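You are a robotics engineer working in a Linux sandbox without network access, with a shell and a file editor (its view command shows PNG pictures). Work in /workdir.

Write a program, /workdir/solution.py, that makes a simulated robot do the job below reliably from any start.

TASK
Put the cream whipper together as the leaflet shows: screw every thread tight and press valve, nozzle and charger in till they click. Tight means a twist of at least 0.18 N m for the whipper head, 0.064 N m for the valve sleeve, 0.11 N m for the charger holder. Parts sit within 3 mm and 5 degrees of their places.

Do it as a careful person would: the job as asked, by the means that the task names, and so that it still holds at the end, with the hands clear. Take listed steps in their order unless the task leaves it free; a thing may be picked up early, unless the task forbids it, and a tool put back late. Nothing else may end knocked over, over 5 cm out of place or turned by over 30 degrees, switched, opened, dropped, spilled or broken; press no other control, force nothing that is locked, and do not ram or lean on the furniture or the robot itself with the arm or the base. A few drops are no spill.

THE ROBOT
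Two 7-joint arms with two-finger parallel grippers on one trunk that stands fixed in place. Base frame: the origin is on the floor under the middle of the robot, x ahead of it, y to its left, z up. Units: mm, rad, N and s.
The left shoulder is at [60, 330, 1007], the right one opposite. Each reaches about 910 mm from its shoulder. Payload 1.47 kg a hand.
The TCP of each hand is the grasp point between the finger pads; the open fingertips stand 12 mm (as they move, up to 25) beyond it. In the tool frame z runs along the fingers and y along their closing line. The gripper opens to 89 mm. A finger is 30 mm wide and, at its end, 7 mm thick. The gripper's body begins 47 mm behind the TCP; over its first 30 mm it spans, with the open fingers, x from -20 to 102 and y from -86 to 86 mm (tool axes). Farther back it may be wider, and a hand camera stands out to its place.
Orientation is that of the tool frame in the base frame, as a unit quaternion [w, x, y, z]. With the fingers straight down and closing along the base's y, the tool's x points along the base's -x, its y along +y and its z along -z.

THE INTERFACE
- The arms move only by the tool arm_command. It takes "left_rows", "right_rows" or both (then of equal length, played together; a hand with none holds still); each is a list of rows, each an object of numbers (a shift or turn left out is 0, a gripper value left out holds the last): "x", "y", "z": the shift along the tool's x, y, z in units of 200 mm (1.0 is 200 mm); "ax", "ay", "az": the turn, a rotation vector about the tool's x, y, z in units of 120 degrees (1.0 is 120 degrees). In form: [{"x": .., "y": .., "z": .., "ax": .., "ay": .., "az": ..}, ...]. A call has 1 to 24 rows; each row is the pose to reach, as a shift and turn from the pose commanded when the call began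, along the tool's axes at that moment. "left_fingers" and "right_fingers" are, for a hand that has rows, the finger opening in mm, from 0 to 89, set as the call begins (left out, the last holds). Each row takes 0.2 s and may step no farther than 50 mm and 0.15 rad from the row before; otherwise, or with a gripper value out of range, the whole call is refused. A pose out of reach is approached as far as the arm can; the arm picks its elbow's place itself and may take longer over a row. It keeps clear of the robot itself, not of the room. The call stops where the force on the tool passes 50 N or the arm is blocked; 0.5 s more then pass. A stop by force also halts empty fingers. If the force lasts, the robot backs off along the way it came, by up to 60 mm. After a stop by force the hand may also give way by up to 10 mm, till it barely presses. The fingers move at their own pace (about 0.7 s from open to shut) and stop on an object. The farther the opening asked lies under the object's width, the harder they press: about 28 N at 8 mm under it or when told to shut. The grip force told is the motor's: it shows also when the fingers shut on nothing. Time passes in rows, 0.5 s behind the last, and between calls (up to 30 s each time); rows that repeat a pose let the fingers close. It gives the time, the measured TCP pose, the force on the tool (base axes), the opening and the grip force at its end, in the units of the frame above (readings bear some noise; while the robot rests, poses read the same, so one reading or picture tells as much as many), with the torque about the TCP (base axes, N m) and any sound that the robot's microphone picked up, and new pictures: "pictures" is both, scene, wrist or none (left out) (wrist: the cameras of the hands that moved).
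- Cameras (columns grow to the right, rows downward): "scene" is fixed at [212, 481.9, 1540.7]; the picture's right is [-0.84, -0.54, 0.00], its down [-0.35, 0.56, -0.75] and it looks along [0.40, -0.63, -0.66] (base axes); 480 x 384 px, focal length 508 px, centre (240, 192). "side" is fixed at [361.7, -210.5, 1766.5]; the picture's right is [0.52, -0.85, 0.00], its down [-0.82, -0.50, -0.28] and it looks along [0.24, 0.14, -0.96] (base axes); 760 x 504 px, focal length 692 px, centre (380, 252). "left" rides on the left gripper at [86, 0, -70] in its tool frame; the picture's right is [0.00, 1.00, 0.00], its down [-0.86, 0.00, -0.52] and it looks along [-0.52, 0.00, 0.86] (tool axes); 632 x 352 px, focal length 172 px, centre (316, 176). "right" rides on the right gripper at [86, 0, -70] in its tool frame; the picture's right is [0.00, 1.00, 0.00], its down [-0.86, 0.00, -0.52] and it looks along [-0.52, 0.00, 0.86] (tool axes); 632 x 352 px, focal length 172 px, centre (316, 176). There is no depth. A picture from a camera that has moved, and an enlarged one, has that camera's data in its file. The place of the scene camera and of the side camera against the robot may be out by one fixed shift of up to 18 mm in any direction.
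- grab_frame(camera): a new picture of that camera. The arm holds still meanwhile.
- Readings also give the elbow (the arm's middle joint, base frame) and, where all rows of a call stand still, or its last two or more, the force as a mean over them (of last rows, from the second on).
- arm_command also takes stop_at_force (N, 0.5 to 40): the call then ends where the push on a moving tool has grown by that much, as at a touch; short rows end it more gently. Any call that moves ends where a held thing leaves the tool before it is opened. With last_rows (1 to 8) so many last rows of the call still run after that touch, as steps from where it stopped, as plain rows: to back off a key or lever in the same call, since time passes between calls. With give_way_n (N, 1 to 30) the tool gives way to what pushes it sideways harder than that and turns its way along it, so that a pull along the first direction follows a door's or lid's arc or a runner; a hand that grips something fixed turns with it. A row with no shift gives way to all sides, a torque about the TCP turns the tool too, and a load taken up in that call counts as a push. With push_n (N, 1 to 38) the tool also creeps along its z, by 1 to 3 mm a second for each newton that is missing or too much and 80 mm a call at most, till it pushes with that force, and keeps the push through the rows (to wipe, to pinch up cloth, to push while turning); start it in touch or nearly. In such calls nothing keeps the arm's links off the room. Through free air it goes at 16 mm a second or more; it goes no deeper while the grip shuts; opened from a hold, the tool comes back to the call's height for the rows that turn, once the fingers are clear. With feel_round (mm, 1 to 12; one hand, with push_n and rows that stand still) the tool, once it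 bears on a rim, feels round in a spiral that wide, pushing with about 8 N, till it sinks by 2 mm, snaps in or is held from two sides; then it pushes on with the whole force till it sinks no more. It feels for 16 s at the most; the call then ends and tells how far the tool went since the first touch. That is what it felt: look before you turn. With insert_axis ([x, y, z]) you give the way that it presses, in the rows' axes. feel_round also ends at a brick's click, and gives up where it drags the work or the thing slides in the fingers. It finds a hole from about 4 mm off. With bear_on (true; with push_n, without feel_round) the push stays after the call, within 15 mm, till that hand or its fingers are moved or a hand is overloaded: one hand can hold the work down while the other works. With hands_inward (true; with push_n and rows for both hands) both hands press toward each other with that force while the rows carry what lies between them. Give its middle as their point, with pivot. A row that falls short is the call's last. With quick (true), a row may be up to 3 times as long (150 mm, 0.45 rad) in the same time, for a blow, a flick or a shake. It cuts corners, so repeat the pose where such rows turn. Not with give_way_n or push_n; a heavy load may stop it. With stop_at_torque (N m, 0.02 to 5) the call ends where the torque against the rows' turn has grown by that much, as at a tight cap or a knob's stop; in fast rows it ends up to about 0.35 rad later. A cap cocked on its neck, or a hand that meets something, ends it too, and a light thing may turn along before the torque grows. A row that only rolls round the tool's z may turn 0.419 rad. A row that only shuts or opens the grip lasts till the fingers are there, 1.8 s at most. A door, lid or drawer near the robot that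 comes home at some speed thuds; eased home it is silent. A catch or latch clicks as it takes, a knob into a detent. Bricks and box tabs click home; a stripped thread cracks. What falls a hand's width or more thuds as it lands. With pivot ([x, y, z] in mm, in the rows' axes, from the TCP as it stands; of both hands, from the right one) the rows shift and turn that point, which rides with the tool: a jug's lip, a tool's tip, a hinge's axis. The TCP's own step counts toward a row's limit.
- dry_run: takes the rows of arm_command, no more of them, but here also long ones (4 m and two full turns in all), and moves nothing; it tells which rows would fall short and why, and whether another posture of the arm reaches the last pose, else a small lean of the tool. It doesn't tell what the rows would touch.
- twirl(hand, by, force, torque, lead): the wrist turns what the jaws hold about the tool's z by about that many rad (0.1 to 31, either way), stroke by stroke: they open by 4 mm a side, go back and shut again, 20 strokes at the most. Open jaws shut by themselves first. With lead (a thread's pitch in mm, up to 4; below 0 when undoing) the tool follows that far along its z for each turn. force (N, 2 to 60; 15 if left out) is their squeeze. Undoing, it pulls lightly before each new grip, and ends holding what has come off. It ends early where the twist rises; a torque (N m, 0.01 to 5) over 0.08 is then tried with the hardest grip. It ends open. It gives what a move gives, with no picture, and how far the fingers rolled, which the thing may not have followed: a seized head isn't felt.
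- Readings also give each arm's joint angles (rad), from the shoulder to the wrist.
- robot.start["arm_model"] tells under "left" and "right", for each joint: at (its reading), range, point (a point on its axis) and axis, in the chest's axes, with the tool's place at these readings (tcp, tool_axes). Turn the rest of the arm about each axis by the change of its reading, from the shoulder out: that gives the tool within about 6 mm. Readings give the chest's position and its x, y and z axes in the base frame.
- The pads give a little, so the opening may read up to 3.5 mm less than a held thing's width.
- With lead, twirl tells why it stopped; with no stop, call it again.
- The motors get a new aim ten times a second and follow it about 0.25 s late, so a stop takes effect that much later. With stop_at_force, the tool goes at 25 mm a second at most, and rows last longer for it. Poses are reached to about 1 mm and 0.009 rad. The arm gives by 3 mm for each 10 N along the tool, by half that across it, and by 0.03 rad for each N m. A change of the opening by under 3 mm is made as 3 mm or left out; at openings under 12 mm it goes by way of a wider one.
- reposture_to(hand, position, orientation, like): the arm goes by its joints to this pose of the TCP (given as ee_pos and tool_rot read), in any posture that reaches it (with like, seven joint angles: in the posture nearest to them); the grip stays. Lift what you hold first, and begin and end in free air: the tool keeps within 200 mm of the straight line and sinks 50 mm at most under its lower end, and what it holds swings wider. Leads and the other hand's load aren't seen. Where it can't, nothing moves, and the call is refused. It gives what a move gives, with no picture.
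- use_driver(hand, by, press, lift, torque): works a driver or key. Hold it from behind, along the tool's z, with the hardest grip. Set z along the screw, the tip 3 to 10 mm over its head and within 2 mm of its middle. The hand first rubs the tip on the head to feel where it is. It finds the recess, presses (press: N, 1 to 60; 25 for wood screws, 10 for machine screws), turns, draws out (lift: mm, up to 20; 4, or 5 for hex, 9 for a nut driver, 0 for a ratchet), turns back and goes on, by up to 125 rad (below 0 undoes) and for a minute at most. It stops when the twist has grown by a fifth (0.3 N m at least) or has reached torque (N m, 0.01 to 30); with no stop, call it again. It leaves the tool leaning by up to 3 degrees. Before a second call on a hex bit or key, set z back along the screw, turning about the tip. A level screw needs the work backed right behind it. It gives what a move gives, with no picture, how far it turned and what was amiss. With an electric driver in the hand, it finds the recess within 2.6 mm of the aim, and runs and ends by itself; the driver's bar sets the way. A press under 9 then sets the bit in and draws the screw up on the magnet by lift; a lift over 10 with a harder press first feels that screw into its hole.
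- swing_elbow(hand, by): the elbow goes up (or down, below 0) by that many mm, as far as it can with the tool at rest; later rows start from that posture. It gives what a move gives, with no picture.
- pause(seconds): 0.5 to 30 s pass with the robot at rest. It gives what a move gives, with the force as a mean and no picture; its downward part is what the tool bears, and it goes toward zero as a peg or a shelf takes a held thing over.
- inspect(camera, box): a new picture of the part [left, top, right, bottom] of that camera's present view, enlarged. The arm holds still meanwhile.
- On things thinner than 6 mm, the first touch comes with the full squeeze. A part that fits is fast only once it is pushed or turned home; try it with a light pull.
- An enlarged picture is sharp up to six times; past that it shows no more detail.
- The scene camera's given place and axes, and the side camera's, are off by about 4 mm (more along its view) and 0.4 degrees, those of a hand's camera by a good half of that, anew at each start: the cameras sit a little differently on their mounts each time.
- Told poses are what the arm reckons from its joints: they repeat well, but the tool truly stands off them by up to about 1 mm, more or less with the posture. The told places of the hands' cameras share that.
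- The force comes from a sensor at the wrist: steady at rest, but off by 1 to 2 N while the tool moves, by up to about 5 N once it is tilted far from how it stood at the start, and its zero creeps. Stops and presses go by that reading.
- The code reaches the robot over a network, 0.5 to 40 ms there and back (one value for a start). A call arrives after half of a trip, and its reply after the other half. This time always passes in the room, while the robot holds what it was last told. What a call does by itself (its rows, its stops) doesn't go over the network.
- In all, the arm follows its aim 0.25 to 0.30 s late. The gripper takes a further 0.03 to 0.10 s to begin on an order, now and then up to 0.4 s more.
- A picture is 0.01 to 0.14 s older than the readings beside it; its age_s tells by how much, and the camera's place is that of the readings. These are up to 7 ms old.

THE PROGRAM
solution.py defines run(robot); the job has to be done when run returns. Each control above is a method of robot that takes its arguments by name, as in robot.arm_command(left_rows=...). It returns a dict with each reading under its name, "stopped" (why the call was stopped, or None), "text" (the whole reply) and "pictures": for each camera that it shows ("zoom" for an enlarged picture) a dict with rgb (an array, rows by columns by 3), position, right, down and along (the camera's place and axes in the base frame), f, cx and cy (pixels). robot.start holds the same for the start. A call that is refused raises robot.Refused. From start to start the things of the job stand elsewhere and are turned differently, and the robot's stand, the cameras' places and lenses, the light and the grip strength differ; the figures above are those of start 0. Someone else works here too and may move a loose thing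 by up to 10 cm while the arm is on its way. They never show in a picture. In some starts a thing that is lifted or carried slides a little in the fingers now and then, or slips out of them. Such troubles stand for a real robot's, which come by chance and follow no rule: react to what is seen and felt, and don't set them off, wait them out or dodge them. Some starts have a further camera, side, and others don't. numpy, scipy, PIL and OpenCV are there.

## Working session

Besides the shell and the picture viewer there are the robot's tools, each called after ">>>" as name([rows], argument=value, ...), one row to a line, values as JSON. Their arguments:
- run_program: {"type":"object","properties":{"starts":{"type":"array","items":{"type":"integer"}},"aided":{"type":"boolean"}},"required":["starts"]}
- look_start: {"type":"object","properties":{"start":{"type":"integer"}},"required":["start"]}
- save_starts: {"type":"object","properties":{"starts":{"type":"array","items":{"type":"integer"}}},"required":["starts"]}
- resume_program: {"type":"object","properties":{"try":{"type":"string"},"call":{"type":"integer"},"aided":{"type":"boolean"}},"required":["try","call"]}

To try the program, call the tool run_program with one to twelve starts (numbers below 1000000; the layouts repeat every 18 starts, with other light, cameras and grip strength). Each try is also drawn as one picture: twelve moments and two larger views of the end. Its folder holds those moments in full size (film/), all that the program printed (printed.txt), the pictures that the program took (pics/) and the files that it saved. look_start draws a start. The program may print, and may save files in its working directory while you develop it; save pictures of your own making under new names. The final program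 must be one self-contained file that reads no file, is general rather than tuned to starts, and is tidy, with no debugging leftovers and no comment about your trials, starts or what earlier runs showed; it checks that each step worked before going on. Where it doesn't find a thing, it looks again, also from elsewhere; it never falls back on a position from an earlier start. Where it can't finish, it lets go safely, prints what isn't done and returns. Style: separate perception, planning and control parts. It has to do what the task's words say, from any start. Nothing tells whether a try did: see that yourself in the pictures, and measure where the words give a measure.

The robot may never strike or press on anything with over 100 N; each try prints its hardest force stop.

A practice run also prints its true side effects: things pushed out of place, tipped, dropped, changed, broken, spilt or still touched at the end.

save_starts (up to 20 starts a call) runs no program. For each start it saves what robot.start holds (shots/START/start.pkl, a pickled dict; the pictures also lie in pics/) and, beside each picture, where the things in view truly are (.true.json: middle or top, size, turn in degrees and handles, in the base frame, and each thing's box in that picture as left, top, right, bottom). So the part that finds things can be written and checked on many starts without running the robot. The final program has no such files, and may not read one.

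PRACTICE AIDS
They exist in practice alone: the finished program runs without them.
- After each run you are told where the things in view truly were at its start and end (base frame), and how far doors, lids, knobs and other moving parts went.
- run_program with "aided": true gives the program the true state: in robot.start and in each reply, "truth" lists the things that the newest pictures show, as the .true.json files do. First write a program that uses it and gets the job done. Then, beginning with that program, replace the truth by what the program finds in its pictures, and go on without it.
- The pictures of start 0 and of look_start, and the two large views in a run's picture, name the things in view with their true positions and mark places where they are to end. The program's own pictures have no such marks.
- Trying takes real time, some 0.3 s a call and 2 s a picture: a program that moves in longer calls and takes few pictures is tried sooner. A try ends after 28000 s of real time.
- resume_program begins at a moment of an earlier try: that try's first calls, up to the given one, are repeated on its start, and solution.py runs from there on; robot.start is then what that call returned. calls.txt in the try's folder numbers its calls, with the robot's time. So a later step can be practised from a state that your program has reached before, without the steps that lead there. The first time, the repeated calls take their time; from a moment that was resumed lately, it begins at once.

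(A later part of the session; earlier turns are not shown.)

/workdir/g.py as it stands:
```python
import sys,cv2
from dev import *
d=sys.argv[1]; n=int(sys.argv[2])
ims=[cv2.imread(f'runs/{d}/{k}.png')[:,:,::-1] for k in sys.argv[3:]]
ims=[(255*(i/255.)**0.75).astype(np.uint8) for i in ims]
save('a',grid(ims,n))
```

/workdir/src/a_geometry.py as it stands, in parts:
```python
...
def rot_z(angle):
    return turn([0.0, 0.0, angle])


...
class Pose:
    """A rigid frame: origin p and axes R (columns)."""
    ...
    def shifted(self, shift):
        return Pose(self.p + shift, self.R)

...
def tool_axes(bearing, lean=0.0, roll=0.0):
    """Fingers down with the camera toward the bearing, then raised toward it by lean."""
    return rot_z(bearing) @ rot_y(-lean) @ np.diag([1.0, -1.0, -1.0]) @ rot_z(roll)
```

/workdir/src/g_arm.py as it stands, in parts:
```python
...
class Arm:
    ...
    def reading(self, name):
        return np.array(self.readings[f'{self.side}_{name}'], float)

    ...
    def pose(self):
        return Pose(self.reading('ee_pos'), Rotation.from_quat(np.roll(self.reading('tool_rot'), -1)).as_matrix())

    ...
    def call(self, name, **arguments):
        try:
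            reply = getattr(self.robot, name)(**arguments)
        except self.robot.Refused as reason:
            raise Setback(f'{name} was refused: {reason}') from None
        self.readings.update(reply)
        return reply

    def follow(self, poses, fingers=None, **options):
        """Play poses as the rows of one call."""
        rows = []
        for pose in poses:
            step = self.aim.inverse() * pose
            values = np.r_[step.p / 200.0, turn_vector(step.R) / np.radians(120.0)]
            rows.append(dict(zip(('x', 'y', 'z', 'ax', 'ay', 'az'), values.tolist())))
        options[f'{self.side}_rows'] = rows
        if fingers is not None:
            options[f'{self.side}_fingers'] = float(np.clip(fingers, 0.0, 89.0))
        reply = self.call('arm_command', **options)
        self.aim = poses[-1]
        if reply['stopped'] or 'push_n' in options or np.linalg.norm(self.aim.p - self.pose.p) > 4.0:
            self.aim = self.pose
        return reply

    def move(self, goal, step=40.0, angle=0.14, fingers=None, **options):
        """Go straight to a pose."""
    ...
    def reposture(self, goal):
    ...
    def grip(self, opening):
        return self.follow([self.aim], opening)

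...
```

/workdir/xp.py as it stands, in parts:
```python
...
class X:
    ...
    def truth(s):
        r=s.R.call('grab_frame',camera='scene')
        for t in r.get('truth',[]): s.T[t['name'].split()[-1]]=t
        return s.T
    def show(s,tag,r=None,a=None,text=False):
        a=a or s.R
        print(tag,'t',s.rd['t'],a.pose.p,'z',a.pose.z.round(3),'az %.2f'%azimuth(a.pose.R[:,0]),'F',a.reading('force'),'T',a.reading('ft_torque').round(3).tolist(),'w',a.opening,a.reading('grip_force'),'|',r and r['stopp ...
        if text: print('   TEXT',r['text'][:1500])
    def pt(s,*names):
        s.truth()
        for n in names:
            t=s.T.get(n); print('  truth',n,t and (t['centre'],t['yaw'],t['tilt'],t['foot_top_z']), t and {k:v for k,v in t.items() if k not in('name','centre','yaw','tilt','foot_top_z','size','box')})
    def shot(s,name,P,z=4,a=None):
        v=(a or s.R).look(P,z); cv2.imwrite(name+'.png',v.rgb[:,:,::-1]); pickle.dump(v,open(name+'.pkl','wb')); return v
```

>>> resume_program(try="008_start3", call=27, aided=true)

```text
start 3: the program ran to its end; ended at 59 s after 25 calls; force stops 0; side effects: whip head is still touched; picture: runs/010_start3/film.png
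truly, at the start (base frame, mm): whipper bottle middle [711.0, -235.0, 847.0], turned -111.0 degrees; red seal middle [662.0, -58.0, 795.0], turned 132.0 degrees; whipper head middle [664.0, -138.0, 800.0], turned 89.0 degrees; blue valve middle [511.0, 136.0, 787.0], turned 127.0 degrees; valve sleeve middle [618.0, 160.0, 791.0], turned -20.0 degrees; star nozzle middle [531.0, 66.0, 788.0], turned -8.0 degrees; cream charger middle [671.0, 179.0, 789.0], turned -131.0 degrees; charger holder middle [556.0, -113.0, 794.0], turned -127.0 degrees; whipper parts board middle [645.0, 27.0, 794.0], turned -89.0 degrees
truly, at the end (base frame, mm): whipper bottle middle [602.0, -390.0, 847.0], turned -102.0 degrees; red seal middle [661.0, -58.0, 795.0], turned 136.0 degrees; whipper head middle [671.0, -260.0, 814.0], turned 89.0 degrees; blue valve middle [511.0, 136.0, 787.0], turned 127.0 degrees; valve sleeve middle [618.0, 160.0, 791.0], turned -20.0 degrees; star nozzle middle [531.0, 66.0, 788.0], turned -8.0 degrees; cream charger middle [671.0, 179.0, 789.0], turned -131.0 degrees; charger holder middle [556.0, -113.0, 794.0], turned -127.0 degrees; leaflet middle [905.0, -215.0, 913.0], turned -90.0 degrees; whipper parts board middle [645.0, 28.0, 794.0], turned -89.0 degrees; kitchen scale tare button middle [804.0, 65.0, 799.0], slid to -0.0 (shut 0.0, open 2.0); teaspoon middle [892.0, -526.0, 834.0], turned -75.0 degrees; small black cup middle [898.0, -555.0, 808.0], turned -90.0 degrees; pineapple piece middle [1034.0, -482.0, 814.0], turned 98.0 degrees; pineapple piece middle [1030.0, -501.0, 814.0], turned -24.0 degrees; pineapple piece middle [1025.0, -508.0, 806.0], turned -31.0 degrees
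truly, parts that move: kitchen scale tare button slides from 0 (shut) to 2 (open) mm: -0 at the start, -0 to -0 on the way, -0 at the end
above t 35.8 [661.3 -57.8 928.9] z [-0.  0. -1.] az 1.57 F [ 0.7  0.7 -0.3] T [-0.07, 0.09, 0.0] w 70.0 0.1 | None | {}
pre t 37.7 [662.5 -58.  820.1] z [-0.  0. -1.] az 1.57 F [0.5 0.3 0.1] T [-0.05, 0.09, 0.0] w 54.0 0.1 | None | {}
grip t 39.5 [662.6 -57.8 819.1] z [-0.  0. -1.] az 1.57 F [0.5 0.1 0.2] T [-0.01, 0.05, -0.01] w 33.6 0.4 | None | {}
lift t 40.5 [661.8 -58.5 859.7] z [-0.  0. -1.] az 1.57 F [ 0.3  0.3 -0.5] T [-0.04, 0.03, -0.01] w 33.9 2.2 | None | {}
carry t 43.0 [ 650.2 -288.5  860. ] z [-0.  0. -1.] az 1.57 F [ 0.4  0.1 -0.2] T [0.0, 0.07, -0.01] w 33.3 0.1 | None | {}
carry t 44.9 [ 649.8 -289.9  953.8] z [-0.  0. -1.] az 1.57 F [ 0.1  0.3 -0.3] T [-0.05, 0.02, 0.0] w 33.3 0.1 | None | {}
near t 46.1 [ 602.  -389.8  949.5] z [-0.  0. -1.] az 1.57 F [ 0.3  0.1 -0.1] T [0.0, 0.04, 0.0] w 33.3 0.1 | None | {}
  truth seal ([661.0, -58.0, 795.0], 136.0, 0, [790.0, 800.0]) {}
  truth bottle ([602.0, -390.0, 847.0], -102.0, 0, [780.0, 915.0]) {}
down t 48.3 [ 602.4 -390.3  939.8] z [-0.  0. -1.] az 1.57 F [0.2 0.  0.8] T [0.0, 0.01, 0.01] w 33.3 0.8 | stopped in row 8 (right hand): the force on the tool changed by as much as was asked; the commanded pose now lies on the row's line, as far along as t | {}
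  truth seal ([661.0, -58.0, 795.0], 136.0, 0, [790.0, 800.0]) {}
  truth bottle ([602.0, -390.0, 847.0], -102.0, 0, [780.0, 915.0]) {}
open t 49.3 [ 602.4 -390.3  939.7] z [-0.  0. -1.] az 1.57 F [ 0.4 -0.1  0.2] T [0.0, 0.06, 0.0] w 54.0 0.1 | None | {}
up t 50.4 [ 600.8 -389.6  999.9] z [ 0.  0. -1.] az 1.57 F [0.6 0.2 0.2] T [-0.02, 0.09, -0.01] w 54.0 0.1 | None | {}
  truth seal ([661.0, -58.0, 795.0], 136.0, 0, [790.0, 800.0]) {}
  truth bottle ([602.0, -390.0, 847.0], -102.0, 0, [780.0, 915.0]) {}
above t 53.5 [ 672.6 -137.  1000.1] z [-0. -0. -1.] az -0.00 F [0.5 0.  0. ] T [0.0, 0.08, 0.0] w 54.0 0.1 | None | {}
pre t 55.1 [ 673.2 -137.7  813.2] z [-0. -0. -1.] az 0.00 F [0.6 0.3 0.5] T [-0.05, 0.09, -0.01] w 72.0 0.7 | None | {}
grip t 56.0 [ 673.  -138.3  811.6] z [-0.  0. -1.] az 0.00 F [0.7 0.3 0.6] T [0.0, -0.01, -0.02] w 56.8 28.1 | None | {}
lift t 57.6 [ 672.5 -137.8  825.2] z [-0. -0. -1.] az 0.00 F [ 0.2 -0.3 -1. ] T [0.04, 0.02, -0.01] w 56.8 28.1 | None | {}
carry t 58.9 [ 680.2 -259.7  825.5] z [-0.  0. -1.] az 0.00 F [ 0.2  0.2 -0.9] T [-0.03, 0.03, 0.0] w 56.8 27.6 | None | {}
  truth head ([671.0, -260.0, 814.0], 89.0, 0, [794.0, 834.0]) {}
```

```bash
cd /workdir; python g.py 010_start3 2 s1 s2
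```

```text
(no output)
```

View /workdir/view/a.png

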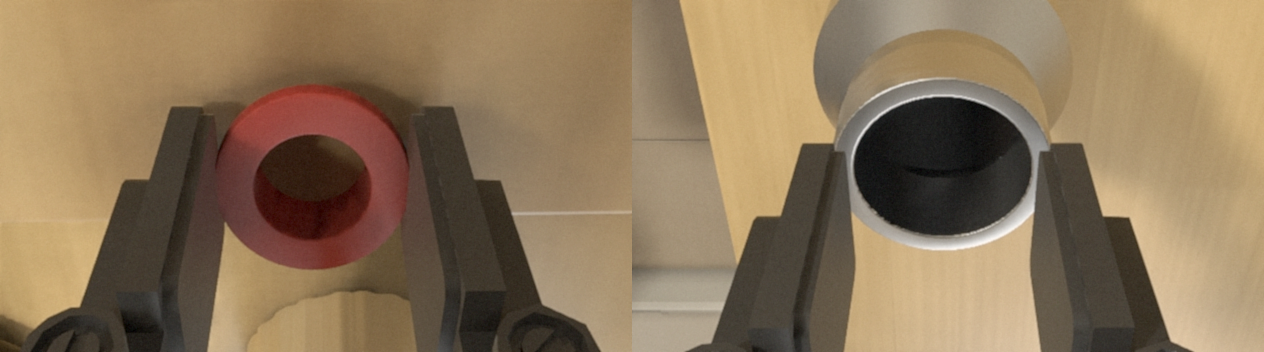

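```bash
cd /workdir; cat > solution.py <<'E'
import sys; sys.path[:0]=['/workdir']
from xp import *
def run(robot):
    x=X(robot,3); R,L=x.R,x.L; T=x.truth()
    s=np.array([662,-58,0.]); Rv=tool_axes(np.pi/2)
    R.move(R.aim.shifted([0,0,60]))
    x.show('above',R.reposture(Pose(s+[0,0,930],Rv)))
    for k,(tip,w) in enumerate([(795,36),(792,38),(792,35),(792,30),(792,24)]):
        T=x.truth(); s=np.array(T['seal']['centre']); s[2]=0
        x.show('pre %s %s'%(tip,w),R.move(Pose(s+[0,0,tip+24.2],Rv),fingers=54))
        x.show('grip',R.grip(w))
        x.show('rest',R.call('pause',seconds=0.5))
        x.shot('a%d'%k,s+[0,0,795])
        x.show('lift',R.move(R.aim.shifted([0,0,12])))
        x.shot('b%d'%k,s+[0,0,807]); x.pt('seal')
        x.show('rest',R.call('pause',seconds=3))
        x.shot('c%d'%k,s+[0,0,807]); x.pt('seal')
        R.move(R.aim.shifted([0,0,-12])); R.grip(54)
E
```

```text
(no output)
```

>>> resume_program(try="008_start3", call=27, aided=true)

```text
start 3: the program ran to its end; ended at 88 s after 68 calls; force stops 0; side effects: none; picture: runs/011_start3/film.png
truly, at the start (base frame, mm): whipper bottle middle [711.0, -235.0, 847.0], turned -111.0 degrees; red seal middle [662.0, -58.0, 795.0], turned 132.0 degrees; whipper head middle [664.0, -138.0, 800.0], turned 89.0 degrees; blue valve middle [511.0, 136.0, 787.0], turned 127.0 degrees; valve sleeve middle [618.0, 160.0, 791.0], turned -20.0 degrees; star nozzle middle [531.0, 66.0, 788.0], turned -8.0 degrees; cream charger middle [671.0, 179.0, 789.0], turned -131.0 degrees; charger holder middle [556.0, -113.0, 794.0], turned -127.0 degrees; whipper parts board middle [645.0, 27.0, 794.0], turned -89.0 degrees
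truly, at the end (base frame, mm): whipper bottle middle [602.0, -390.0, 847.0], turned -102.0 degrees; red seal middle [670.0, -58.0, 795.0], turned 135.0 degrees; whipper head middle [664.0, -138.0, 800.0], turned 89.0 degrees; blue valve middle [511.0, 136.0, 787.0], turned 127.0 degrees; valve sleeve middle [618.0, 160.0, 791.0], turned -20.0 degrees; star nozzle middle [531.0, 66.0, 788.0], turned -8.0 degrees; cream charger middle [671.0, 179.0, 789.0], turned -131.0 degrees; charger holder middle [556.0, -113.0, 794.0], turned -127.0 degrees; whipper parts board middle [662.0, 31.0, 794.0], turned -85.0 degrees; kitchen scale tare button middle [804.0, 65.0, 799.0], slid to -0.0 (shut 0.0, open 2.0); leaflet middle [905.0, -215.0, 913.0], turned -90.0 degrees; kitchen scale middle [890.0, 120.0, 789.0], turned -90.0 degrees; sponge finger middle [832.0, 88.0, 425.0], turned -90.0 degrees
truly, parts that move: kitchen scale tare button slides from 0 (shut) to 2 (open) mm: -0 at the start, -0 to -0 on the way, -0 at the end
0.5] T [0.04, 0.03, -0.01] w 38.4 1.2 | None | {}
  truth seal ([663.0, -59.0, 801.0], 135.0, 0, [796.0, 807.0]) {}
rest t 55.2 [663.7 -58.8 824.3] z [ 0. -0. -1.] az 1.57 F [ 0.4 -0.3  2. ] T [0.03, 0.06, -0.01] w 38.1 0.3 | None | {}
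  truth seal ([664.0, -59.0, 795.0], 135.0, 0, [790.0, 800.0]) {}
pre 792 35 t 58.2 [671.3 -58.5 815.5] z [ 0.  0. -1.] az 1.57 F [ 0.1  0.  -0.2] T [0.0, 0.01, -0.01] w 54.0 0.0 | None | {}
grip t 59.6 [671.4 -58.6 815.6] z [ 0.  0. -1.] az 1.57 F [ 0.5 -0.1  0.5] T [0.04, 0.01, 0.0] w 35.6 1.3 | None | {}
rest t 60.6 [671.2 -58.6 815.4] z [ 0.  0. -1.] az 1.57 F [ 0.4 -0.1  0. ] T [0.01, 0.06, 0.0] w 35.6 0.8 | None | {}
lift t 61.6 [671.4 -58.2 827.8] z [ 0.  0. -1.] az 1.57 F [0.1 0.3 0.2] T [-0.05, 0.02, 0.0] w 35.6 0.6 | None | {}
  truth seal ([671.0, -58.0, 804.0], 135.0, 0, [799.0, 809.0]) {}
rest t 65.2 [671.3 -58.2 827.7] z [ 0.  0. -1.] az 1.57 F [0.2 0.3 0.1] T [-0.04, 0.03, -0.01] w 35.3 0.1 | None | {}
  truth seal ([670.0, -58.0, 795.0], 135.0, 0, [790.0, 800.0]) {}
pre 792 30 t 68.5 [669.7 -58.9 812.2] z [ 0.  0. -1.] az 1.57 F [-0.7 -1.8  6.6] T [0.01, 0.16, 0.09] w 54.0 0.9 | None | {}
grip t 69.7 [670.8 -58.6 815. ] z [ 0.  0. -1.] az 1.57 F [0.3 0.4 9. ] T [-0.08, 0.22, 0.01] w 30.8 1.8 | None | {}
rest t 70.8 [670.8 -58.6 815. ] z [ 0.  0. -1.] az 1.57 F [0.  0.1 9.2] T [-0.04, 0.19, 0.01] w 30.8 2.4 | None | {}
lift t 71.6 [669.2 -59.1 819.6] z [ 0.  0. -1.] az 1.57 F [ 0.2 -0.2 -0.3] T [0.04, 0.03, 0.0] w 30.5 1.7 | None | {}
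  truth seal ([669.0, -58.0, 799.0], 135.0, 0, [794.0, 804.0]) {}
rest t 75.2 [669.2 -59.  819.4] z [ 0.  0. -1.] az 1.57 F [ 0.1  0.5 -0.7] T [-0.06, 0.02, 0.01] w 30.5 1.1 | None | {}
  truth seal ([669.0, -58.0, 799.0], 135.0, 0, [794.0, 804.0]) {}
pre 792 24 t 78.5 [670.6 -58.  812.1] z [-0. -0. -1.] az 1.56 F [-0.7 -1.3  4.3] T [0.08, 0.03, 0.01] w 54.0 0.6 | None | {}
grip t 80.1 [671.1 -57.5 815.2] z [ 0.  0. -1.] az 1.57 F [1.9 0.3 7.1] T [0.04, 0.06, -0.02] w 23.2 5.8 | None | {}
rest t 81.2 [671.2 -57.5 815.2] z [ 0. -0. -1.] az 1.57 F [1.8 0.3 7.1] T [0.04, 0.06, -0.01] w 23.5 6.1 | None | {}
lift t 82.0 [668.9 -58.  820.5] z [-0.01 -0.   -1.  ] az 1.57 F [ 0.4 -0.2 -0.3] T [0.01, 0.06, 0.0] w 23.2 6.5 | None | {}
  truth seal ([669.0, -58.0, 800.0], 135.0, 0, [795.0, 805.0]) {}
rest t 85.6 [669.  -58.  820.6] z [-0.01 -0.   -1.  ] az 1.57 F [ 0.5  0.1 -0.5] T [-0.02, 0.07, -0.01] w 23.2 6.3 | None | {}
  truth seal ([669.0, -58.0, 800.0], 135.0, 0, [795.0, 805.0]) {}
```

```bash
cd /workdir; cut -c1-170 runs/011_start3/printed.txt | head -24; python g.py 011_start3 3 a0 b0 c0 a1 b1 c1 a3 b3 c3 a4 b4 c4
```

```text
above t 35.8 [662.8 -57.9 929.8] z [ 0. -0. -1.] az 1.57 F [0.6 0.2 0. ] T [-0.02, 0.09, 0.02] w 70.0 0.1 | None | {}
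pre 795 36 t 37.8 [662.7 -57.9 819.9] z [ 0. -0. -1.] az 1.57 F [ 0.  -0.1 -0.3] T [0.0, 0.0, 0.0] w 54.0 0.1 | None | {}
grip t 39.5 [661.9 -58.3 819.2] z [ 0. -0. -1.] az 1.57 F [0.6 0.  0.8] T [0.03, 0.05, 0.0] w 36.7 1.0 | None | {}
rest t 40.5 [661.8 -58.4 819. ] z [-0. -0. -1.] az 1.57 F [ 0.5 -0.3  0.2] T [0.04, 0.08, 0.01] w 36.4 0.7 | None | {}
lift t 41.5 [662.1 -58.1 831. ] z [ 0. -0. -1.] az 1.57 F [ 0.8  0.1 -0.2] T [-0.01, 0.12, -0.02] w 36.1 0.0 | None | {}
  truth seal ([661.0, -59.0, 795.0], 135.0, 0, [790.0, 800.0]) {}
rest t 45.1 [662.  -58.1 830.9] z [-0. -0. -1.] az 1.57 F [ 0.6  0.  -0.2] T [-0.01, 0.09, -0.01] w 36.1 0.1 | None | {}
  truth seal ([661.0, -59.0, 795.0], 135.0, 0, [790.0, 800.0]) {}
pre 792 38 t 48.5 [663.1 -58.4 812.2] z [ 0. -0. -1.] az 1.57 F [0.9 0.4 1. ] T [0.03, 0.07, -0.02] w 54.3 0.3 | None | {}
grip t 49.7 [663.3 -58.  814.3] z [ 0. -0. -1.] az 1.57 F [-0.6  0.1  4.8] T [0.0, 0.12, -0.02] w 38.9 1.7 | None | {}
rest t 50.7 [663.3 -58.  814.3] z [ 0. -0. -1.] az 1.57 F [-0.5  0.1  4.6] T [-0.01, 0.13, 0.01] w 38.9 2.0 | None | {}
lift t 51.5 [663.4 -59.2 823. ] z [ 0. -0. -1.] az 1.56 F [ 0.3 -0.3 -0.5] T [0.04, 0.03, -0.01] w 38.4 1.2 | None | {}
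  truth seal ([663.0, -59.0, 801.0], 135.0, 0, [796.0, 807.0]) {}
rest t 55.2 [663.7 -58.8 824.3] z [ 0. -0. -1.] az 1.57 F [ 0.4 -0.3  2. ] T [0.03, 0.06, -0.01] w 38.1 0.3 | None | {}
  truth seal ([664.0, -59.0, 795.0], 135.0, 0, [790.0, 800.0]) {}
pre 792 35 t 58.2 [671.3 -58.5 815.5] z [ 0.  0. -1.] az 1.57 F [ 0.1  0.  -0.2] T [0.0, 0.01, -0.01] w 54.0 0.0 | None | {}
grip t 59.6 [671.4 -58.6 815.6] z [ 0.  0. -1.] az 1.57 F [ 0.5 -0.1  0.5] T [0.04, 0.01, 0.0] w 35.6 1.3 | None | {}
rest t 60.6 [671.2 -58.6 815.4] z [ 0.  0. -1.] az 1.57 F [ 0.4 -0.1  0. ] T [0.01, 0.06, 0.0] w 35.6 0.8 | None | {}
lift t 61.6 [671.4 -58.2 827.8] z [ 0.  0. -1.] az 1.57 F [0.1 0.3 0.2] T [-0.05, 0.02, 0.0] w 35.6 0.6 | None | {}
  truth seal ([671.0, -58.0, 804.0], 135.0, 0, [799.0, 809.0]) {}
rest t 65.2 [671.3 -58.2 827.7] z [ 0.  0. -1.] az 1.57 F [0.2 0.3 0.1] T [-0.04, 0.03, -0.01] w 35.3 0.1 | None | {}
  truth seal ([670.0, -58.0, 795.0], 135.0, 0, [790.0, 800.0]) {}
pre 792 30 t 68.5 [669.7 -58.9 812.2] z [ 0.  0. -1.] az 1.57 F [-0.7 -1.8  6.6] T [0.01, 0.16, 0.09] w 54.0 0.9 | None | {}
grip t 69.7 [670.8 -58.6 815. ] z [ 0.  0. -1.] az 1.57 F [0.3 0.4 9. ] T [-0.08, 0.22, 0.01] w 30.8 1.8 | None | {}
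```

View /workdir/view/a.png

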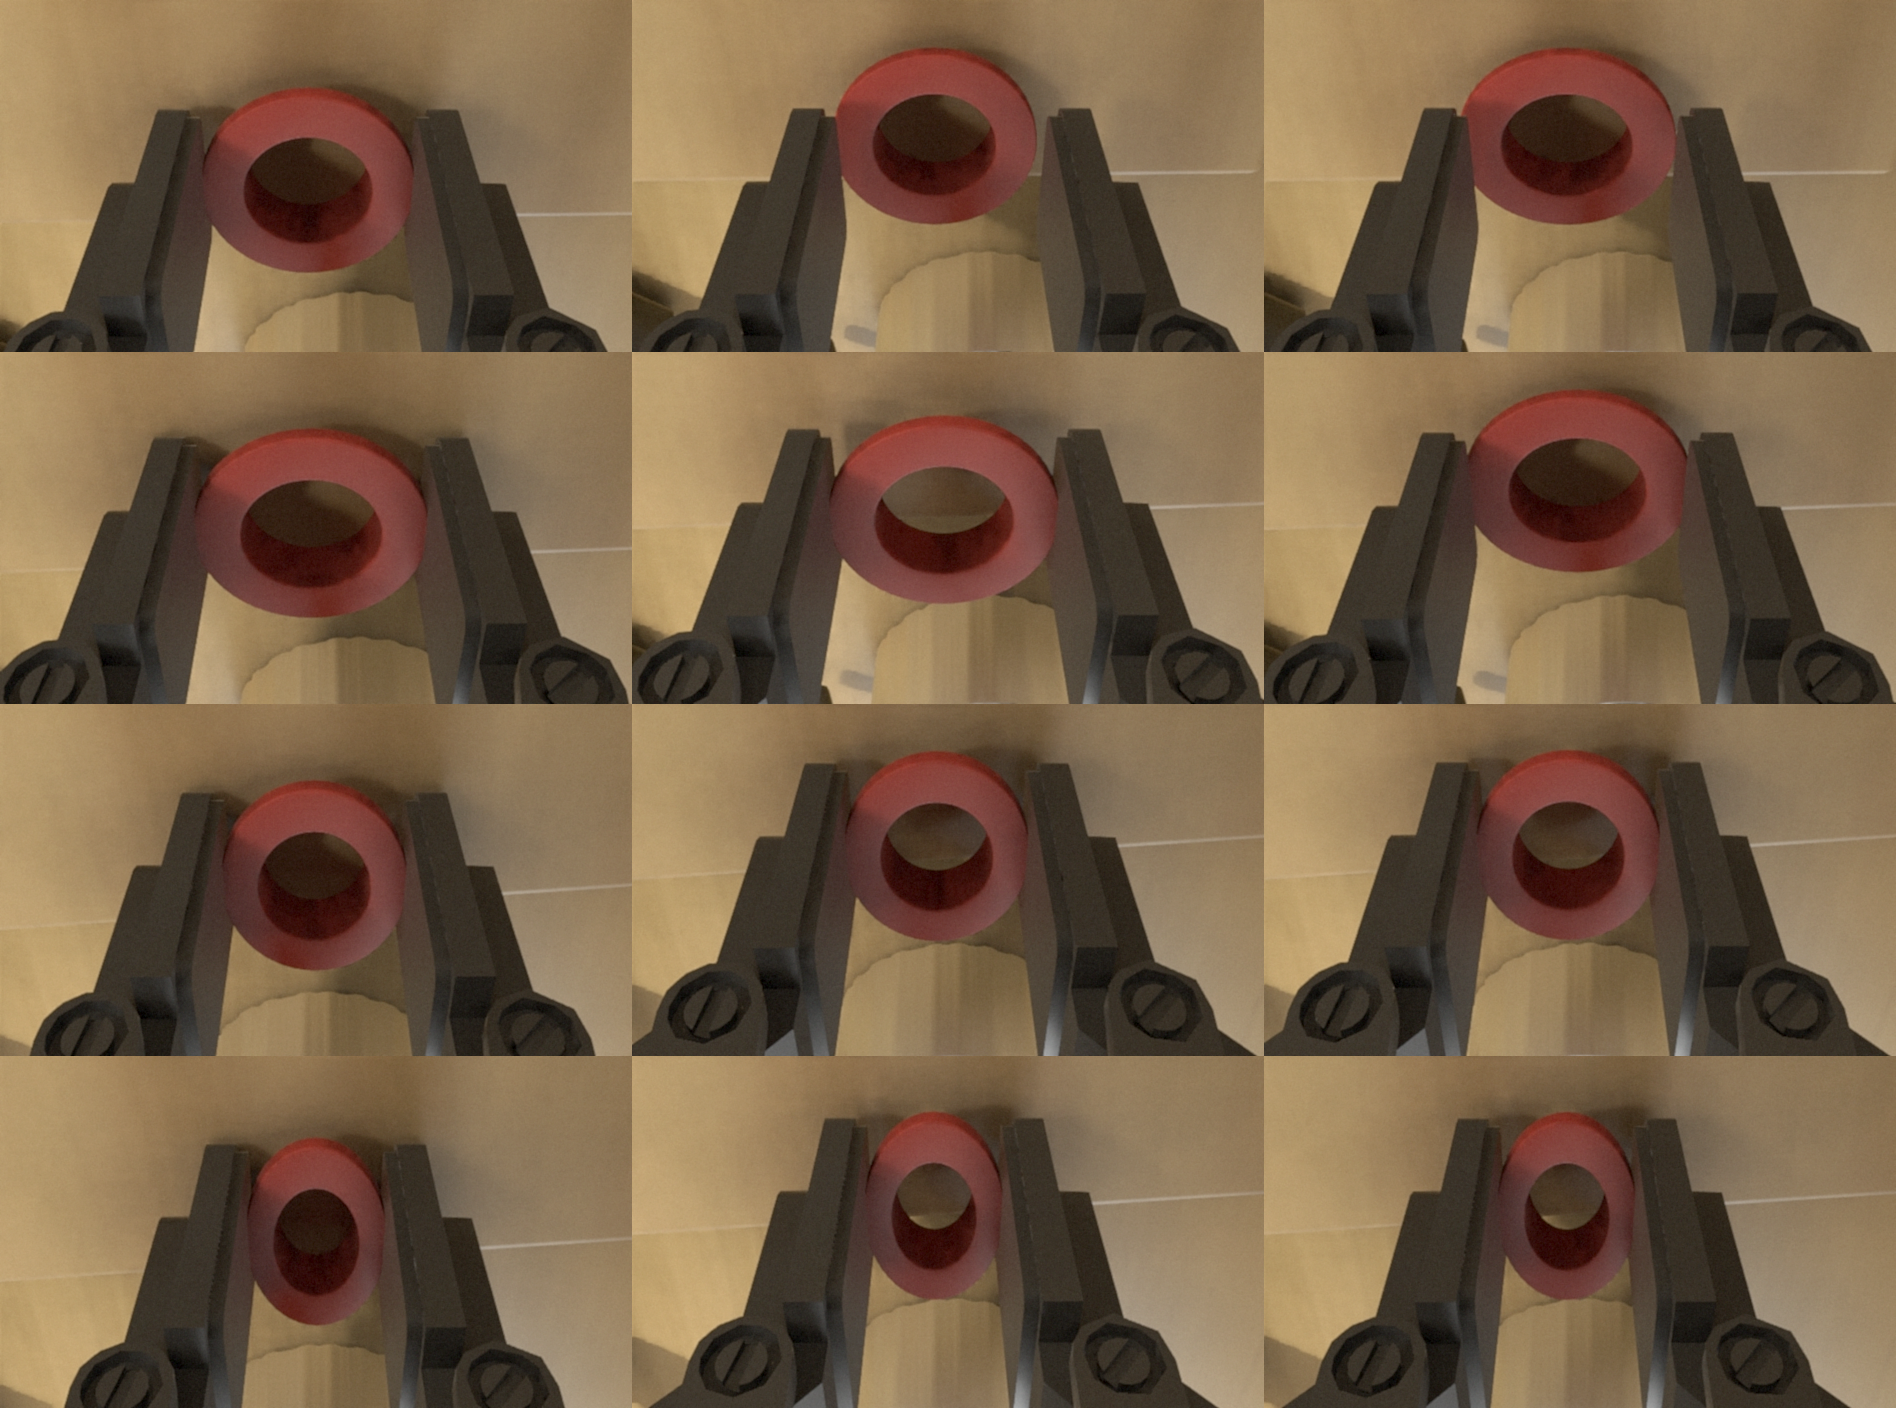

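```bash
cd /workdir
python - <<'E'
p='src/g_arm.py';s=open(p).read()
s=s.replace("""        if reply['stopped'] or 'push_n' in options or np.linalg.norm(self.aim.p - self.pose.p) > 4.0:
""","""        strayed = np.linalg.norm(self.aim.p - self.pose.p) > 1.8 + 0.4 * np.linalg.norm(self.reading('force'))
        if reply['stopped'] or 'push_n' in options or strayed:
""")
open(p,'w').write(s)
E
cat > solution.py <<'E'
import sys; sys.path[:0]=['/workdir']
from xp import *
def run(robot):
    x=X(robot,3); R,L=x.R,x.L; T=x.truth()
    site=np.array([601.8,-390,0.]); mid=np.array([650,-290,0.])
    s=np.array([662,-58,0.]); Rv=tool_axes(np.pi/2)
    R.move(R.aim.shifted([0,0,60]))
    x.show('above',R.reposture(Pose(s+[0,0,930],Rv)))
    x.show('pre',R.move(Pose(s+[0,0,793.5+24.8],Rv),fingers=54))
    x.show('grip',R.grip(26))
    x.shot('s1',s+[0,0,795])
    x.show('lift',R.move(Pose(s+[0,0,860],Rv))); x.pt('seal')
    x.show('carry',R.move(Pose(mid+[0,0,860],Rv)))
    x.show('carry',R.move(Pose(mid+[0,0,955],Rv)))
    x.show('near',R.move(Pose(site+[0,0,950],Rv)))
    x.shot('s2',site+[0,0,915]); x.pt('seal','bottle')
    x.show('down',R.move(Pose(site+[0,0,930],Rv),step=2,stop_at_force=2))
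    x.shot('s3',site+[0,0,915]); x.pt('seal','bottle')
    x.show('open',R.grip(54))
    x.show('up',R.move(Pose(site+[0,0,1000],Rv)))
    x.shot('s4',site+[0,0,915]); x.pt('seal','bottle')
    h=np.array([673,-138,0.]); Rh=tool_axes(0.0)
    x.show('above',R.move(Pose(h+[0,0,1000],Rh)))
    x.show('pre',R.move(Pose(h+[0,0,780+10+21.8],Rh),fingers=72))
    x.show('grip',R.grip(45))
    x.show('lift',R.move(Pose(h+[0,0,825],Rh)))
    x.show('carry',R.move(Pose(mid+[30,30,825],Rh)))
    x.pt('head')
    x.show('carry',R.move(Pose(mid+[30,30,960],Rh)))
    x.show('near',R.move(Pose(site+[0,0,956],Rh)))
    x.shot('h1',site+[0,0,915],3); x.pt('head','bottle')
    x.show('down',R.move(Pose(site+[0,0,920],Rh),step=2,stop_at_force=5))
    x.shot('h2',site+[0,0,915],3); x.pt('head','bottle','seal')
E
```

```text
(no output)
```

>>> resume_program(try="008_start3", call=27, aided=true)

```text
start 3: the program ran to its end; ended at 64 s after 33 calls; force stops 0; side effects: whip head is still touched; picture: runs/012_start3/film.png
truly, at the start (base frame, mm): whipper bottle middle [711.0, -235.0, 847.0], turned -111.0 degrees; red seal middle [662.0, -58.0, 795.0], turned 132.0 degrees; whipper head middle [664.0, -138.0, 800.0], turned 89.0 degrees; blue valve middle [511.0, 136.0, 787.0], turned 127.0 degrees; valve sleeve middle [618.0, 160.0, 791.0], turned -20.0 degrees; star nozzle middle [531.0, 66.0, 788.0], turned -8.0 degrees; cream charger middle [671.0, 179.0, 789.0], turned -131.0 degrees; charger holder middle [556.0, -113.0, 794.0], turned -127.0 degrees; whipper parts board middle [645.0, 27.0, 794.0], turned -89.0 degrees
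truly, at the end (base frame, mm): whipper bottle middle [602.0, -390.0, 848.0], turned -102.0 degrees; red seal middle [603.0, -390.0, 913.0], turned 136.0 degrees; whipper head middle [593.0, -390.0, 929.0], turned 89.0 degrees; blue valve middle [511.0, 136.0, 787.0], turned 127.0 degrees; valve sleeve middle [618.0, 160.0, 791.0], turned -20.0 degrees; star nozzle middle [531.0, 66.0, 788.0], turned -8.0 degrees; cream charger middle [671.0, 179.0, 789.0], turned -131.0 degrees; charger holder middle [556.0, -113.0, 794.0], turned -127.0 degrees; leaflet middle [905.0, -215.0, 913.0], turned -90.0 degrees; teaspoon middle [892.0, -526.0, 834.0], turned -75.0 degrees; small black cup middle [898.0, -555.0, 808.0], turned -90.0 degrees; whipper parts board middle [645.0, 28.0, 794.0], turned -89.0 degrees
truly, parts that move: kitchen scale tare button slides from 0 (shut) to 2 (open) mm: -0 at the start, -0 to -0 on the way, -0 at the end
 T [0.02, 0.02, 0.0] w 26.9 2.8 | None | {}
  truth seal ([601.0, -390.0, 926.0], 134.0, 2, [920.0, 932.0]) {}
  truth bottle ([602.0, -390.0, 847.0], -102.0, 0, [780.0, 915.0]) {}
down t 46.6 [ 601.9 -389.7  940.3] z [-0.  0. -1.] az 1.57 F [ 0.2 -0.1  0.6] T [0.0, 0.08, -0.01] w 26.9 2.7 | stopped in row 7 (right hand): the force on the tool changed by as much as was asked; the commanded pose now lies on the row's line, as far along as t | {}
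  truth seal ([602.0, -389.0, 917.0], 134.0, 2, [911.0, 923.0]) {}
  truth bottle ([602.0, -390.0, 847.0], -102.0, 0, [780.0, 915.0]) {}
open t 48.8 [ 601.9 -389.7  940.4] z [-0.  0. -1.] az 1.57 F [ 0.3 -0.1 -0.1] T [0.02, 0.05, 0.0] w 53.5 0.1 | None | {}
up t 49.8 [ 601.3 -390.3  999.6] z [ 0.  0. -1.] az 1.57 F [ 0.6 -0.1 -0.5] T [0.03, 0.1, 0.0] w 53.5 0.1 | None | {}
  truth seal ([603.0, -390.0, 913.0], 136.0, 0, [908.0, 918.0]) {}
  truth bottle ([602.0, -390.0, 847.0], -102.0, 0, [780.0, 915.0]) {}
above t 52.8 [ 672.8 -138.4 1000.2] z [-0. -0. -1.] az -0.00 F [0.9 0.  0.2] T [0.01, 0.08, 0.0] w 53.5 0.1 | None | {}
pre t 54.5 [ 672.8 -138.2  811. ] z [-0. -0. -1.] az -0.00 F [ 0.2  0.2 -0.2] T [-0.04, 0.04, 0.0] w 71.7 0.0 | None | {}
grip t 55.7 [ 672.9 -138.3  812. ] z [-0. -0. -1.] az -0.00 F [ 0.2  0.5 -0.4] T [-0.03, 0.06, 0.01] w 56.8 27.6 | None | {}
lift t 56.4 [ 672.5 -138.5  824.3] z [-0. -0. -1.] az -0.00 F [ 0.4 -0.2 -1.1] T [0.02, 0.07, 0.0] w 56.8 27.9 | None | {}
carry t 57.8 [ 679.7 -259.   825.4] z [ 0.  0. -1.] az 0.00 F [ 0.1  0.9 -1. ] T [-0.11, 0.02, -0.01] w 56.8 27.7 | None | {}
  truth head ([671.0, -259.0, 814.0], 89.0, 0, [794.0, 834.0]) {}
carry t 59.4 [ 679.3 -260.1  960.1] z [-0. -0. -1.] az -0.00 F [ 0.1 -0.2 -0.5] T [0.03, 0.04, 0.01] w 56.8 27.8 | None | {}
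near t 60.7 [ 601.5 -389.5  955.5] z [ 0. -0. -1.] az 0.00 F [ 0.2  0.  -1.1] T [0.0, 0.03, 0.01] w 56.8 27.8 | None | {}
  truth head ([593.0, -390.0, 943.0], 89.0, 0, [923.0, 963.0]) {}
  truth bottle ([602.0, -390.0, 847.0], -102.0, 0, [780.0, 915.0]) {}
down t 63.5 [ 601.7 -390.1  940.6] z [ 0. -0. -1.] az 0.00 F [-0.2  0.2  0.1] T [-0.02, 0.04, 0.01] w 56.8 28.4 | stopped in row 11 (right hand): the force on the tool changed by as much as was asked; the commanded pose now lies on the row's line, as far along as  | {}
  truth head ([593.0, -390.0, 929.0], 89.0, 0, [909.0, 949.0]) {}
  truth bottle ([602.0, -390.0, 848.0], -102.0, 0, [780.0, 915.0]) {}
  truth seal ([603.0, -390.0, 913.0], 136.0, 0, [908.0, 918.0]) {}
```

```bash
cd /workdir; cut -c1-170 runs/012_start3/printed.txt | head -14; python g.py 012_start3 3 s1 s2 s3 s4 h1 h2
```

```text
above t 35.8 [661.3 -57.8 928.9] z [-0.  0. -1.] az 1.57 F [ 0.7  0.7 -0.3] T [-0.07, 0.09, 0.0] w 70.0 0.1 | None | {}
pre t 37.1 [662.2 -58.8 818.1] z [-0.  0. -1.] az 1.57 F [ 0.5 -0.1 -0.2] T [0.01, 0.08, -0.01] w 54.0 0.1 | None | {}
grip t 38.5 [661.6 -57.7 818.5] z [-0.  0. -1.] az 1.57 F [ 0.2 -0.1  0.1] T [0.01, 0.04, 0.0] w 25.5 0.4 | stopped in row 1 (right hand): the held thing left the tool; t
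lift t 39.5 [661.2 -58.2 860.2] z [-0.  0. -1.] az 1.57 F [ 0.  -0.3  0. ] T [0.05, 0.02, -0.01] w 26.9 3.0 | None | {}
  truth seal ([661.0, -58.0, 837.0], 134.0, 2, [831.0, 842.0]) {}
carry t 42.0 [ 650.5 -289.8  860.1] z [-0.  0. -1.] az 1.57 F [ 0.4  0.3 -0.1] T [-0.04, 0.06, -0.01] w 26.9 3.1 | None | {}
carry t 43.2 [ 649.5 -289.4  955.1] z [-0.  0. -1.] az 1.57 F [ 0.3  0.1 -0.4] T [-0.02, 0.06, -0.01] w 26.9 3.0 | None | {}
near t 44.5 [ 601.2 -390.4  949.4] z [-0.  0. -1.] az 1.57 F [ 0.1 -0.2  0.1] T [0.02, 0.02, 0.0] w 26.9 2.8 | None | {}
  truth seal ([601.0, -390.0, 926.0], 134.0, 2, [920.0, 932.0]) {}
  truth bottle ([602.0, -390.0, 847.0], -102.0, 0, [780.0, 915.0]) {}
down t 46.6 [ 601.9 -389.7  940.3] z [-0.  0. -1.] az 1.57 F [ 0.2 -0.1  0.6] T [0.0, 0.08, -0.01] w 26.9 2.7 | stopped in row 7 (right hand): the force on the tool chang
  truth seal ([602.0, -389.0, 917.0], 134.0, 2, [911.0, 923.0]) {}
  truth bottle ([602.0, -390.0, 847.0], -102.0, 0, [780.0, 915.0]) {}
open t 48.8 [ 601.9 -389.7  940.4] z [-0.  0. -1.] az 1.57 F [ 0.3 -0.1 -0.1] T [0.02, 0.05, 0.0] w 53.5 0.1 | None | {}
```

View /workdir/view/a.png

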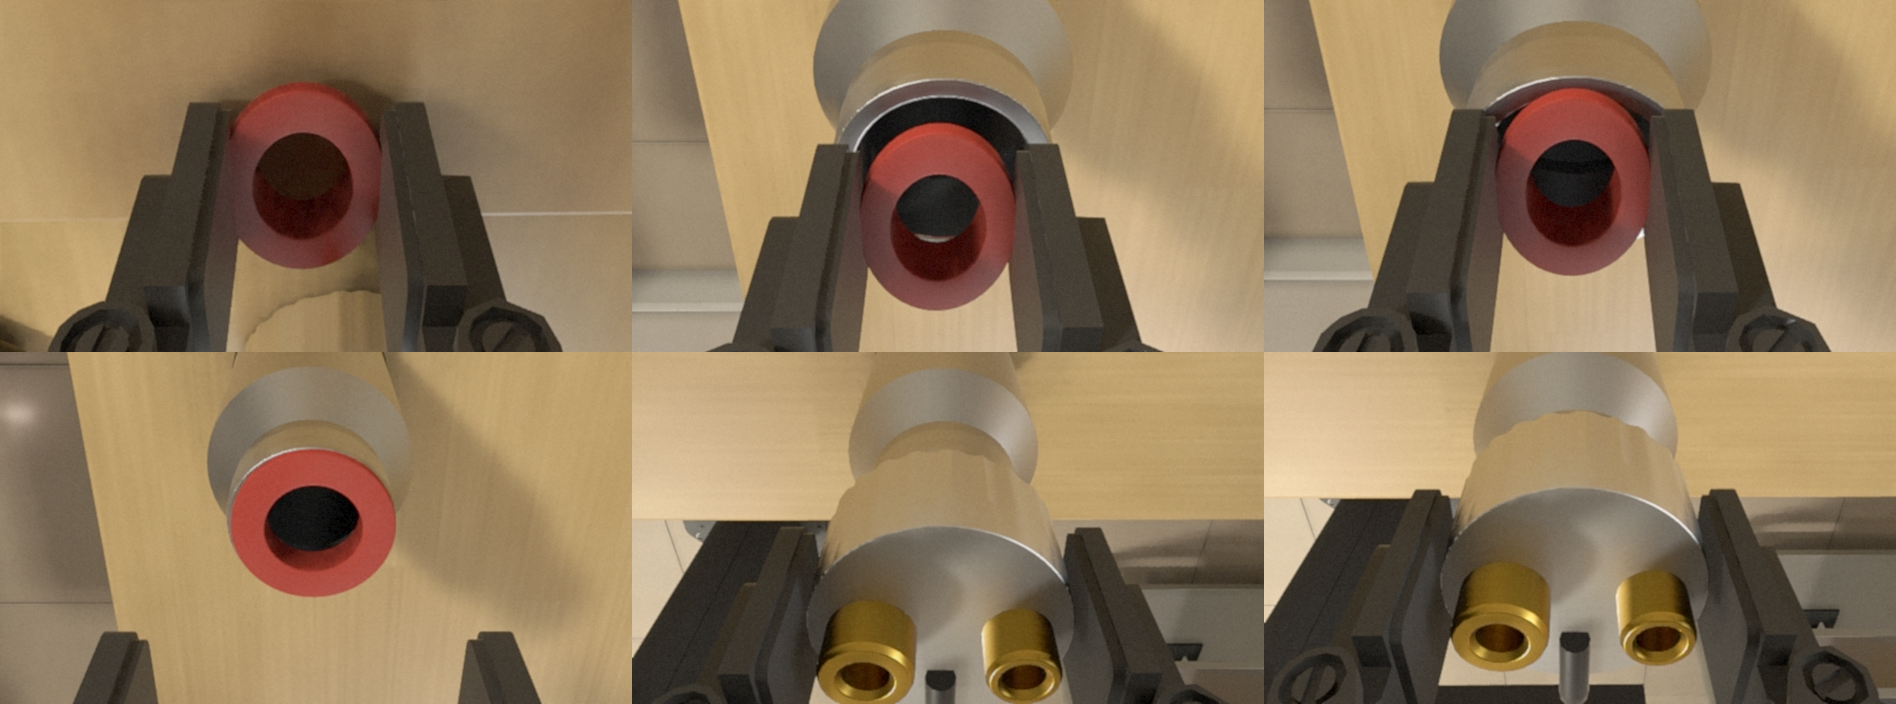

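```bash
cd /workdir; cat > solution.py <<'E'
import sys; sys.path[:0]=['/workdir']
from xp import *
def roll(a,t): return a*Pose([0,0,0],rot_z(t))
def run(robot):
    x=X(robot,3); R,L=x.R,x.L
    x.show('push',R.follow([R.aim]*3,push_n=8))
    x.pt('head','bottle')
    for stroke in range(5):
        for k in range(2 if stroke==0 else 4):
            a=R.aim
            r=R.follow([roll(a,np.pi/4*j/6) for j in range(1,7)],push_n=10,stop_at_torque=0.25)
            x.show('turn',r); x.pt('head','bottle')
            if r['stopped']: return
        a=R.aim; R.grip(89); R.move(R.aim.shifted([0,0,15])); b=R.aim
        R.follow([roll(b,-np.pi*j/8) for j in range(1,9)]); R.move(roll(a,-np.pi)); x.show('grip',R.grip(45))
E
```

```text
(no output)
```

>>> resume_program(try="012_start3", call=60, aided=true)

```text
start 3: the program ran to its end; ended at 129 s after 63 calls; force stops 0; side effects: whip head is still touched; picture: runs/013_start3/film.png
truly, at the start (base frame, mm): whipper bottle middle [711.0, -235.0, 847.0], turned -111.0 degrees; red seal middle [662.0, -58.0, 795.0], turned 132.0 degrees; whipper head middle [664.0, -138.0, 800.0], turned 89.0 degrees; blue valve middle [511.0, 136.0, 787.0], turned 127.0 degrees; valve sleeve middle [618.0, 160.0, 791.0], turned -20.0 degrees; star nozzle middle [531.0, 66.0, 788.0], turned -8.0 degrees; cream charger middle [671.0, 179.0, 789.0], turned -131.0 degrees; charger holder middle [556.0, -113.0, 794.0], turned -127.0 degrees; whipper parts board middle [645.0, 27.0, 794.0], turned -89.0 degrees
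truly, at the end (base frame, mm): whipper bottle middle [607.0, -386.0, 848.0], turned -116.0 degrees; red seal middle [607.0, -386.0, 913.0], turned 122.0 degrees; whipper head middle [607.0, -377.0, 922.0], turned -5.0 degrees; blue valve middle [511.0, 136.0, 787.0], turned 127.0 degrees; valve sleeve middle [618.0, 160.0, 791.0], turned -20.0 degrees; star nozzle middle [531.0, 66.0, 788.0], turned -8.0 degrees; cream charger middle [671.0, 179.0, 789.0], turned -131.0 degrees; charger holder middle [556.0, -113.0, 794.0], turned -127.0 degrees; leaflet middle [905.0, -215.0, 913.0], turned -90.0 degrees; teaspoon middle [892.0, -526.0, 834.0], turned -75.0 degrees; small black cup middle [898.0, -555.0, 808.0], turned -90.0 degrees; whipper parts board middle [645.0, 28.0, 794.0], turned -89.0 degrees
truly, parts that move: kitchen scale tare button slides from 0 (shut) to 2 (open) mm: -0 at the start, -0 to -0 on the way, -0 at the end
.6  933.8] z [ 0.02  0.   -1.  ] az 1.57 F [ 0.6  0.  -0.6] T [0.01, 0.05, 0.01] w 56.8 27.9 | None | {}
turn t 104.2 [ 604.8 -388.2  933. ] z [ 0.02  0.01 -1.  ] az 0.79 F [-2.3  0.8  8.7] T [0.08, 0.16, 0.02] w 56.8 28.0 | None | {}
  truth head ([612.0, -382.0, 925.0], -47.0, 1, [905.0, 945.0]) {}
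  truth bottle ([605.0, -388.0, 848.0], -109.0, 1, [780.0, 916.0]) {}
turn t 106.0 [ 605.  -387.4  932. ] z [ 0.03  0.   -1.  ] az 0.01 F [-2.5  0.2  9.6] T [0.11, 0.07, 0.03] w 56.8 28.2 | None | {}
  truth head ([614.0, -388.0, 925.0], -92.0, 1, [904.0, 945.0]) {}
  truth bottle ([605.0, -387.0, 848.0], -110.0, 1, [780.0, 916.0]) {}
turn t 107.8 [ 605.4 -387.7  931.2] z [ 0.02  0.   -1.  ] az -0.77 F [-2.2  1.   9.7] T [-0.1, 0.26, 0.0] w 56.8 27.5 | None | {}
  truth head ([612.0, -394.0, 924.0], -138.0, 1, [904.0, 945.0]) {}
  truth bottle ([605.0, -387.0, 848.0], -112.0, 1, [780.0, 916.0]) {}
turn t 109.6 [ 605.2 -386.9  930.3] z [ 0.02  0.   -1.  ] az -1.56 F [-1.7  2.5 10.7] T [0.06, 0.3, 0.02] w 56.8 27.8 | None | {}
  truth head ([605.0, -395.0, 924.0], 177.0, 0, [904.0, 944.0]) {}
  truth bottle ([606.0, -387.0, 848.0], -113.0, 0, [780.0, 915.0]) {}
grip t 116.0 [ 604.7 -387.   930.1] z [ 0.02 -0.   -1.  ] az 1.58 F [ 1.   0.1 -0.4] T [-0.01, 0.08, 0.01] w 56.8 27.6 | None | {}
turn t 117.8 [ 605.7 -386.8  929.1] z [ 0.02  0.01 -1.  ] az 0.79 F [-3.2  0.4  8.6] T [0.1, 0.25, 0.03] w 56.8 28.0 | None | {}
  truth head ([600.0, -392.0, 924.0], 132.0, 0, [903.0, 944.0]) {}
  truth bottle ([606.0, -386.0, 848.0], -114.0, 0, [780.0, 915.0]) {}
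turn t 119.6 [ 606.  -386.7  928.2] z [ 0.02  0.   -1.  ] az 0.01 F [-2.1  0.5  9.2] T [-0.08, 0.07, -0.01] w 56.8 28.0 | None | {}
  truth head ([598.0, -386.0, 923.0], 86.0, 0, [903.0, 944.0]) {}
  truth bottle ([606.0, -386.0, 848.0], -114.0, 0, [780.0, 915.0]) {}
turn t 121.4 [ 606.4 -386.2  927.5] z [ 0.02 -0.   -1.  ] az -0.78 F [-2.2  1.3  9.8] T [-0.13, 0.22, 0.0] w 56.8 27.6 | None | {}
  truth head ([601.0, -380.0, 923.0], 41.0, 0, [903.0, 943.0]) {}
  truth bottle ([607.0, -386.0, 848.0], -116.0, 0, [780.0, 915.0]) {}
turn t 123.2 [ 606.4 -386.1  926.5] z [ 0.02  0.01 -1.  ] az -1.56 F [-0.9  1.6  8.8] T [0.0, 0.17, 0.02] w 56.8 27.9 | None | {}
  truth head ([607.0, -377.0, 922.0], -5.0, 0, [902.0, 942.0]) {}
  truth bottle ([607.0, -386.0, 847.0], -116.0, 0, [780.0, 915.0]) {}
grip t 129.5 [ 606.2 -385.7  926.1] z [ 0.02  0.01 -1.  ] az 1.58 F [1.4 0.1 0. ] T [-0.04, 0.08, 0.01] w 56.8 27.9 | None | {}
```

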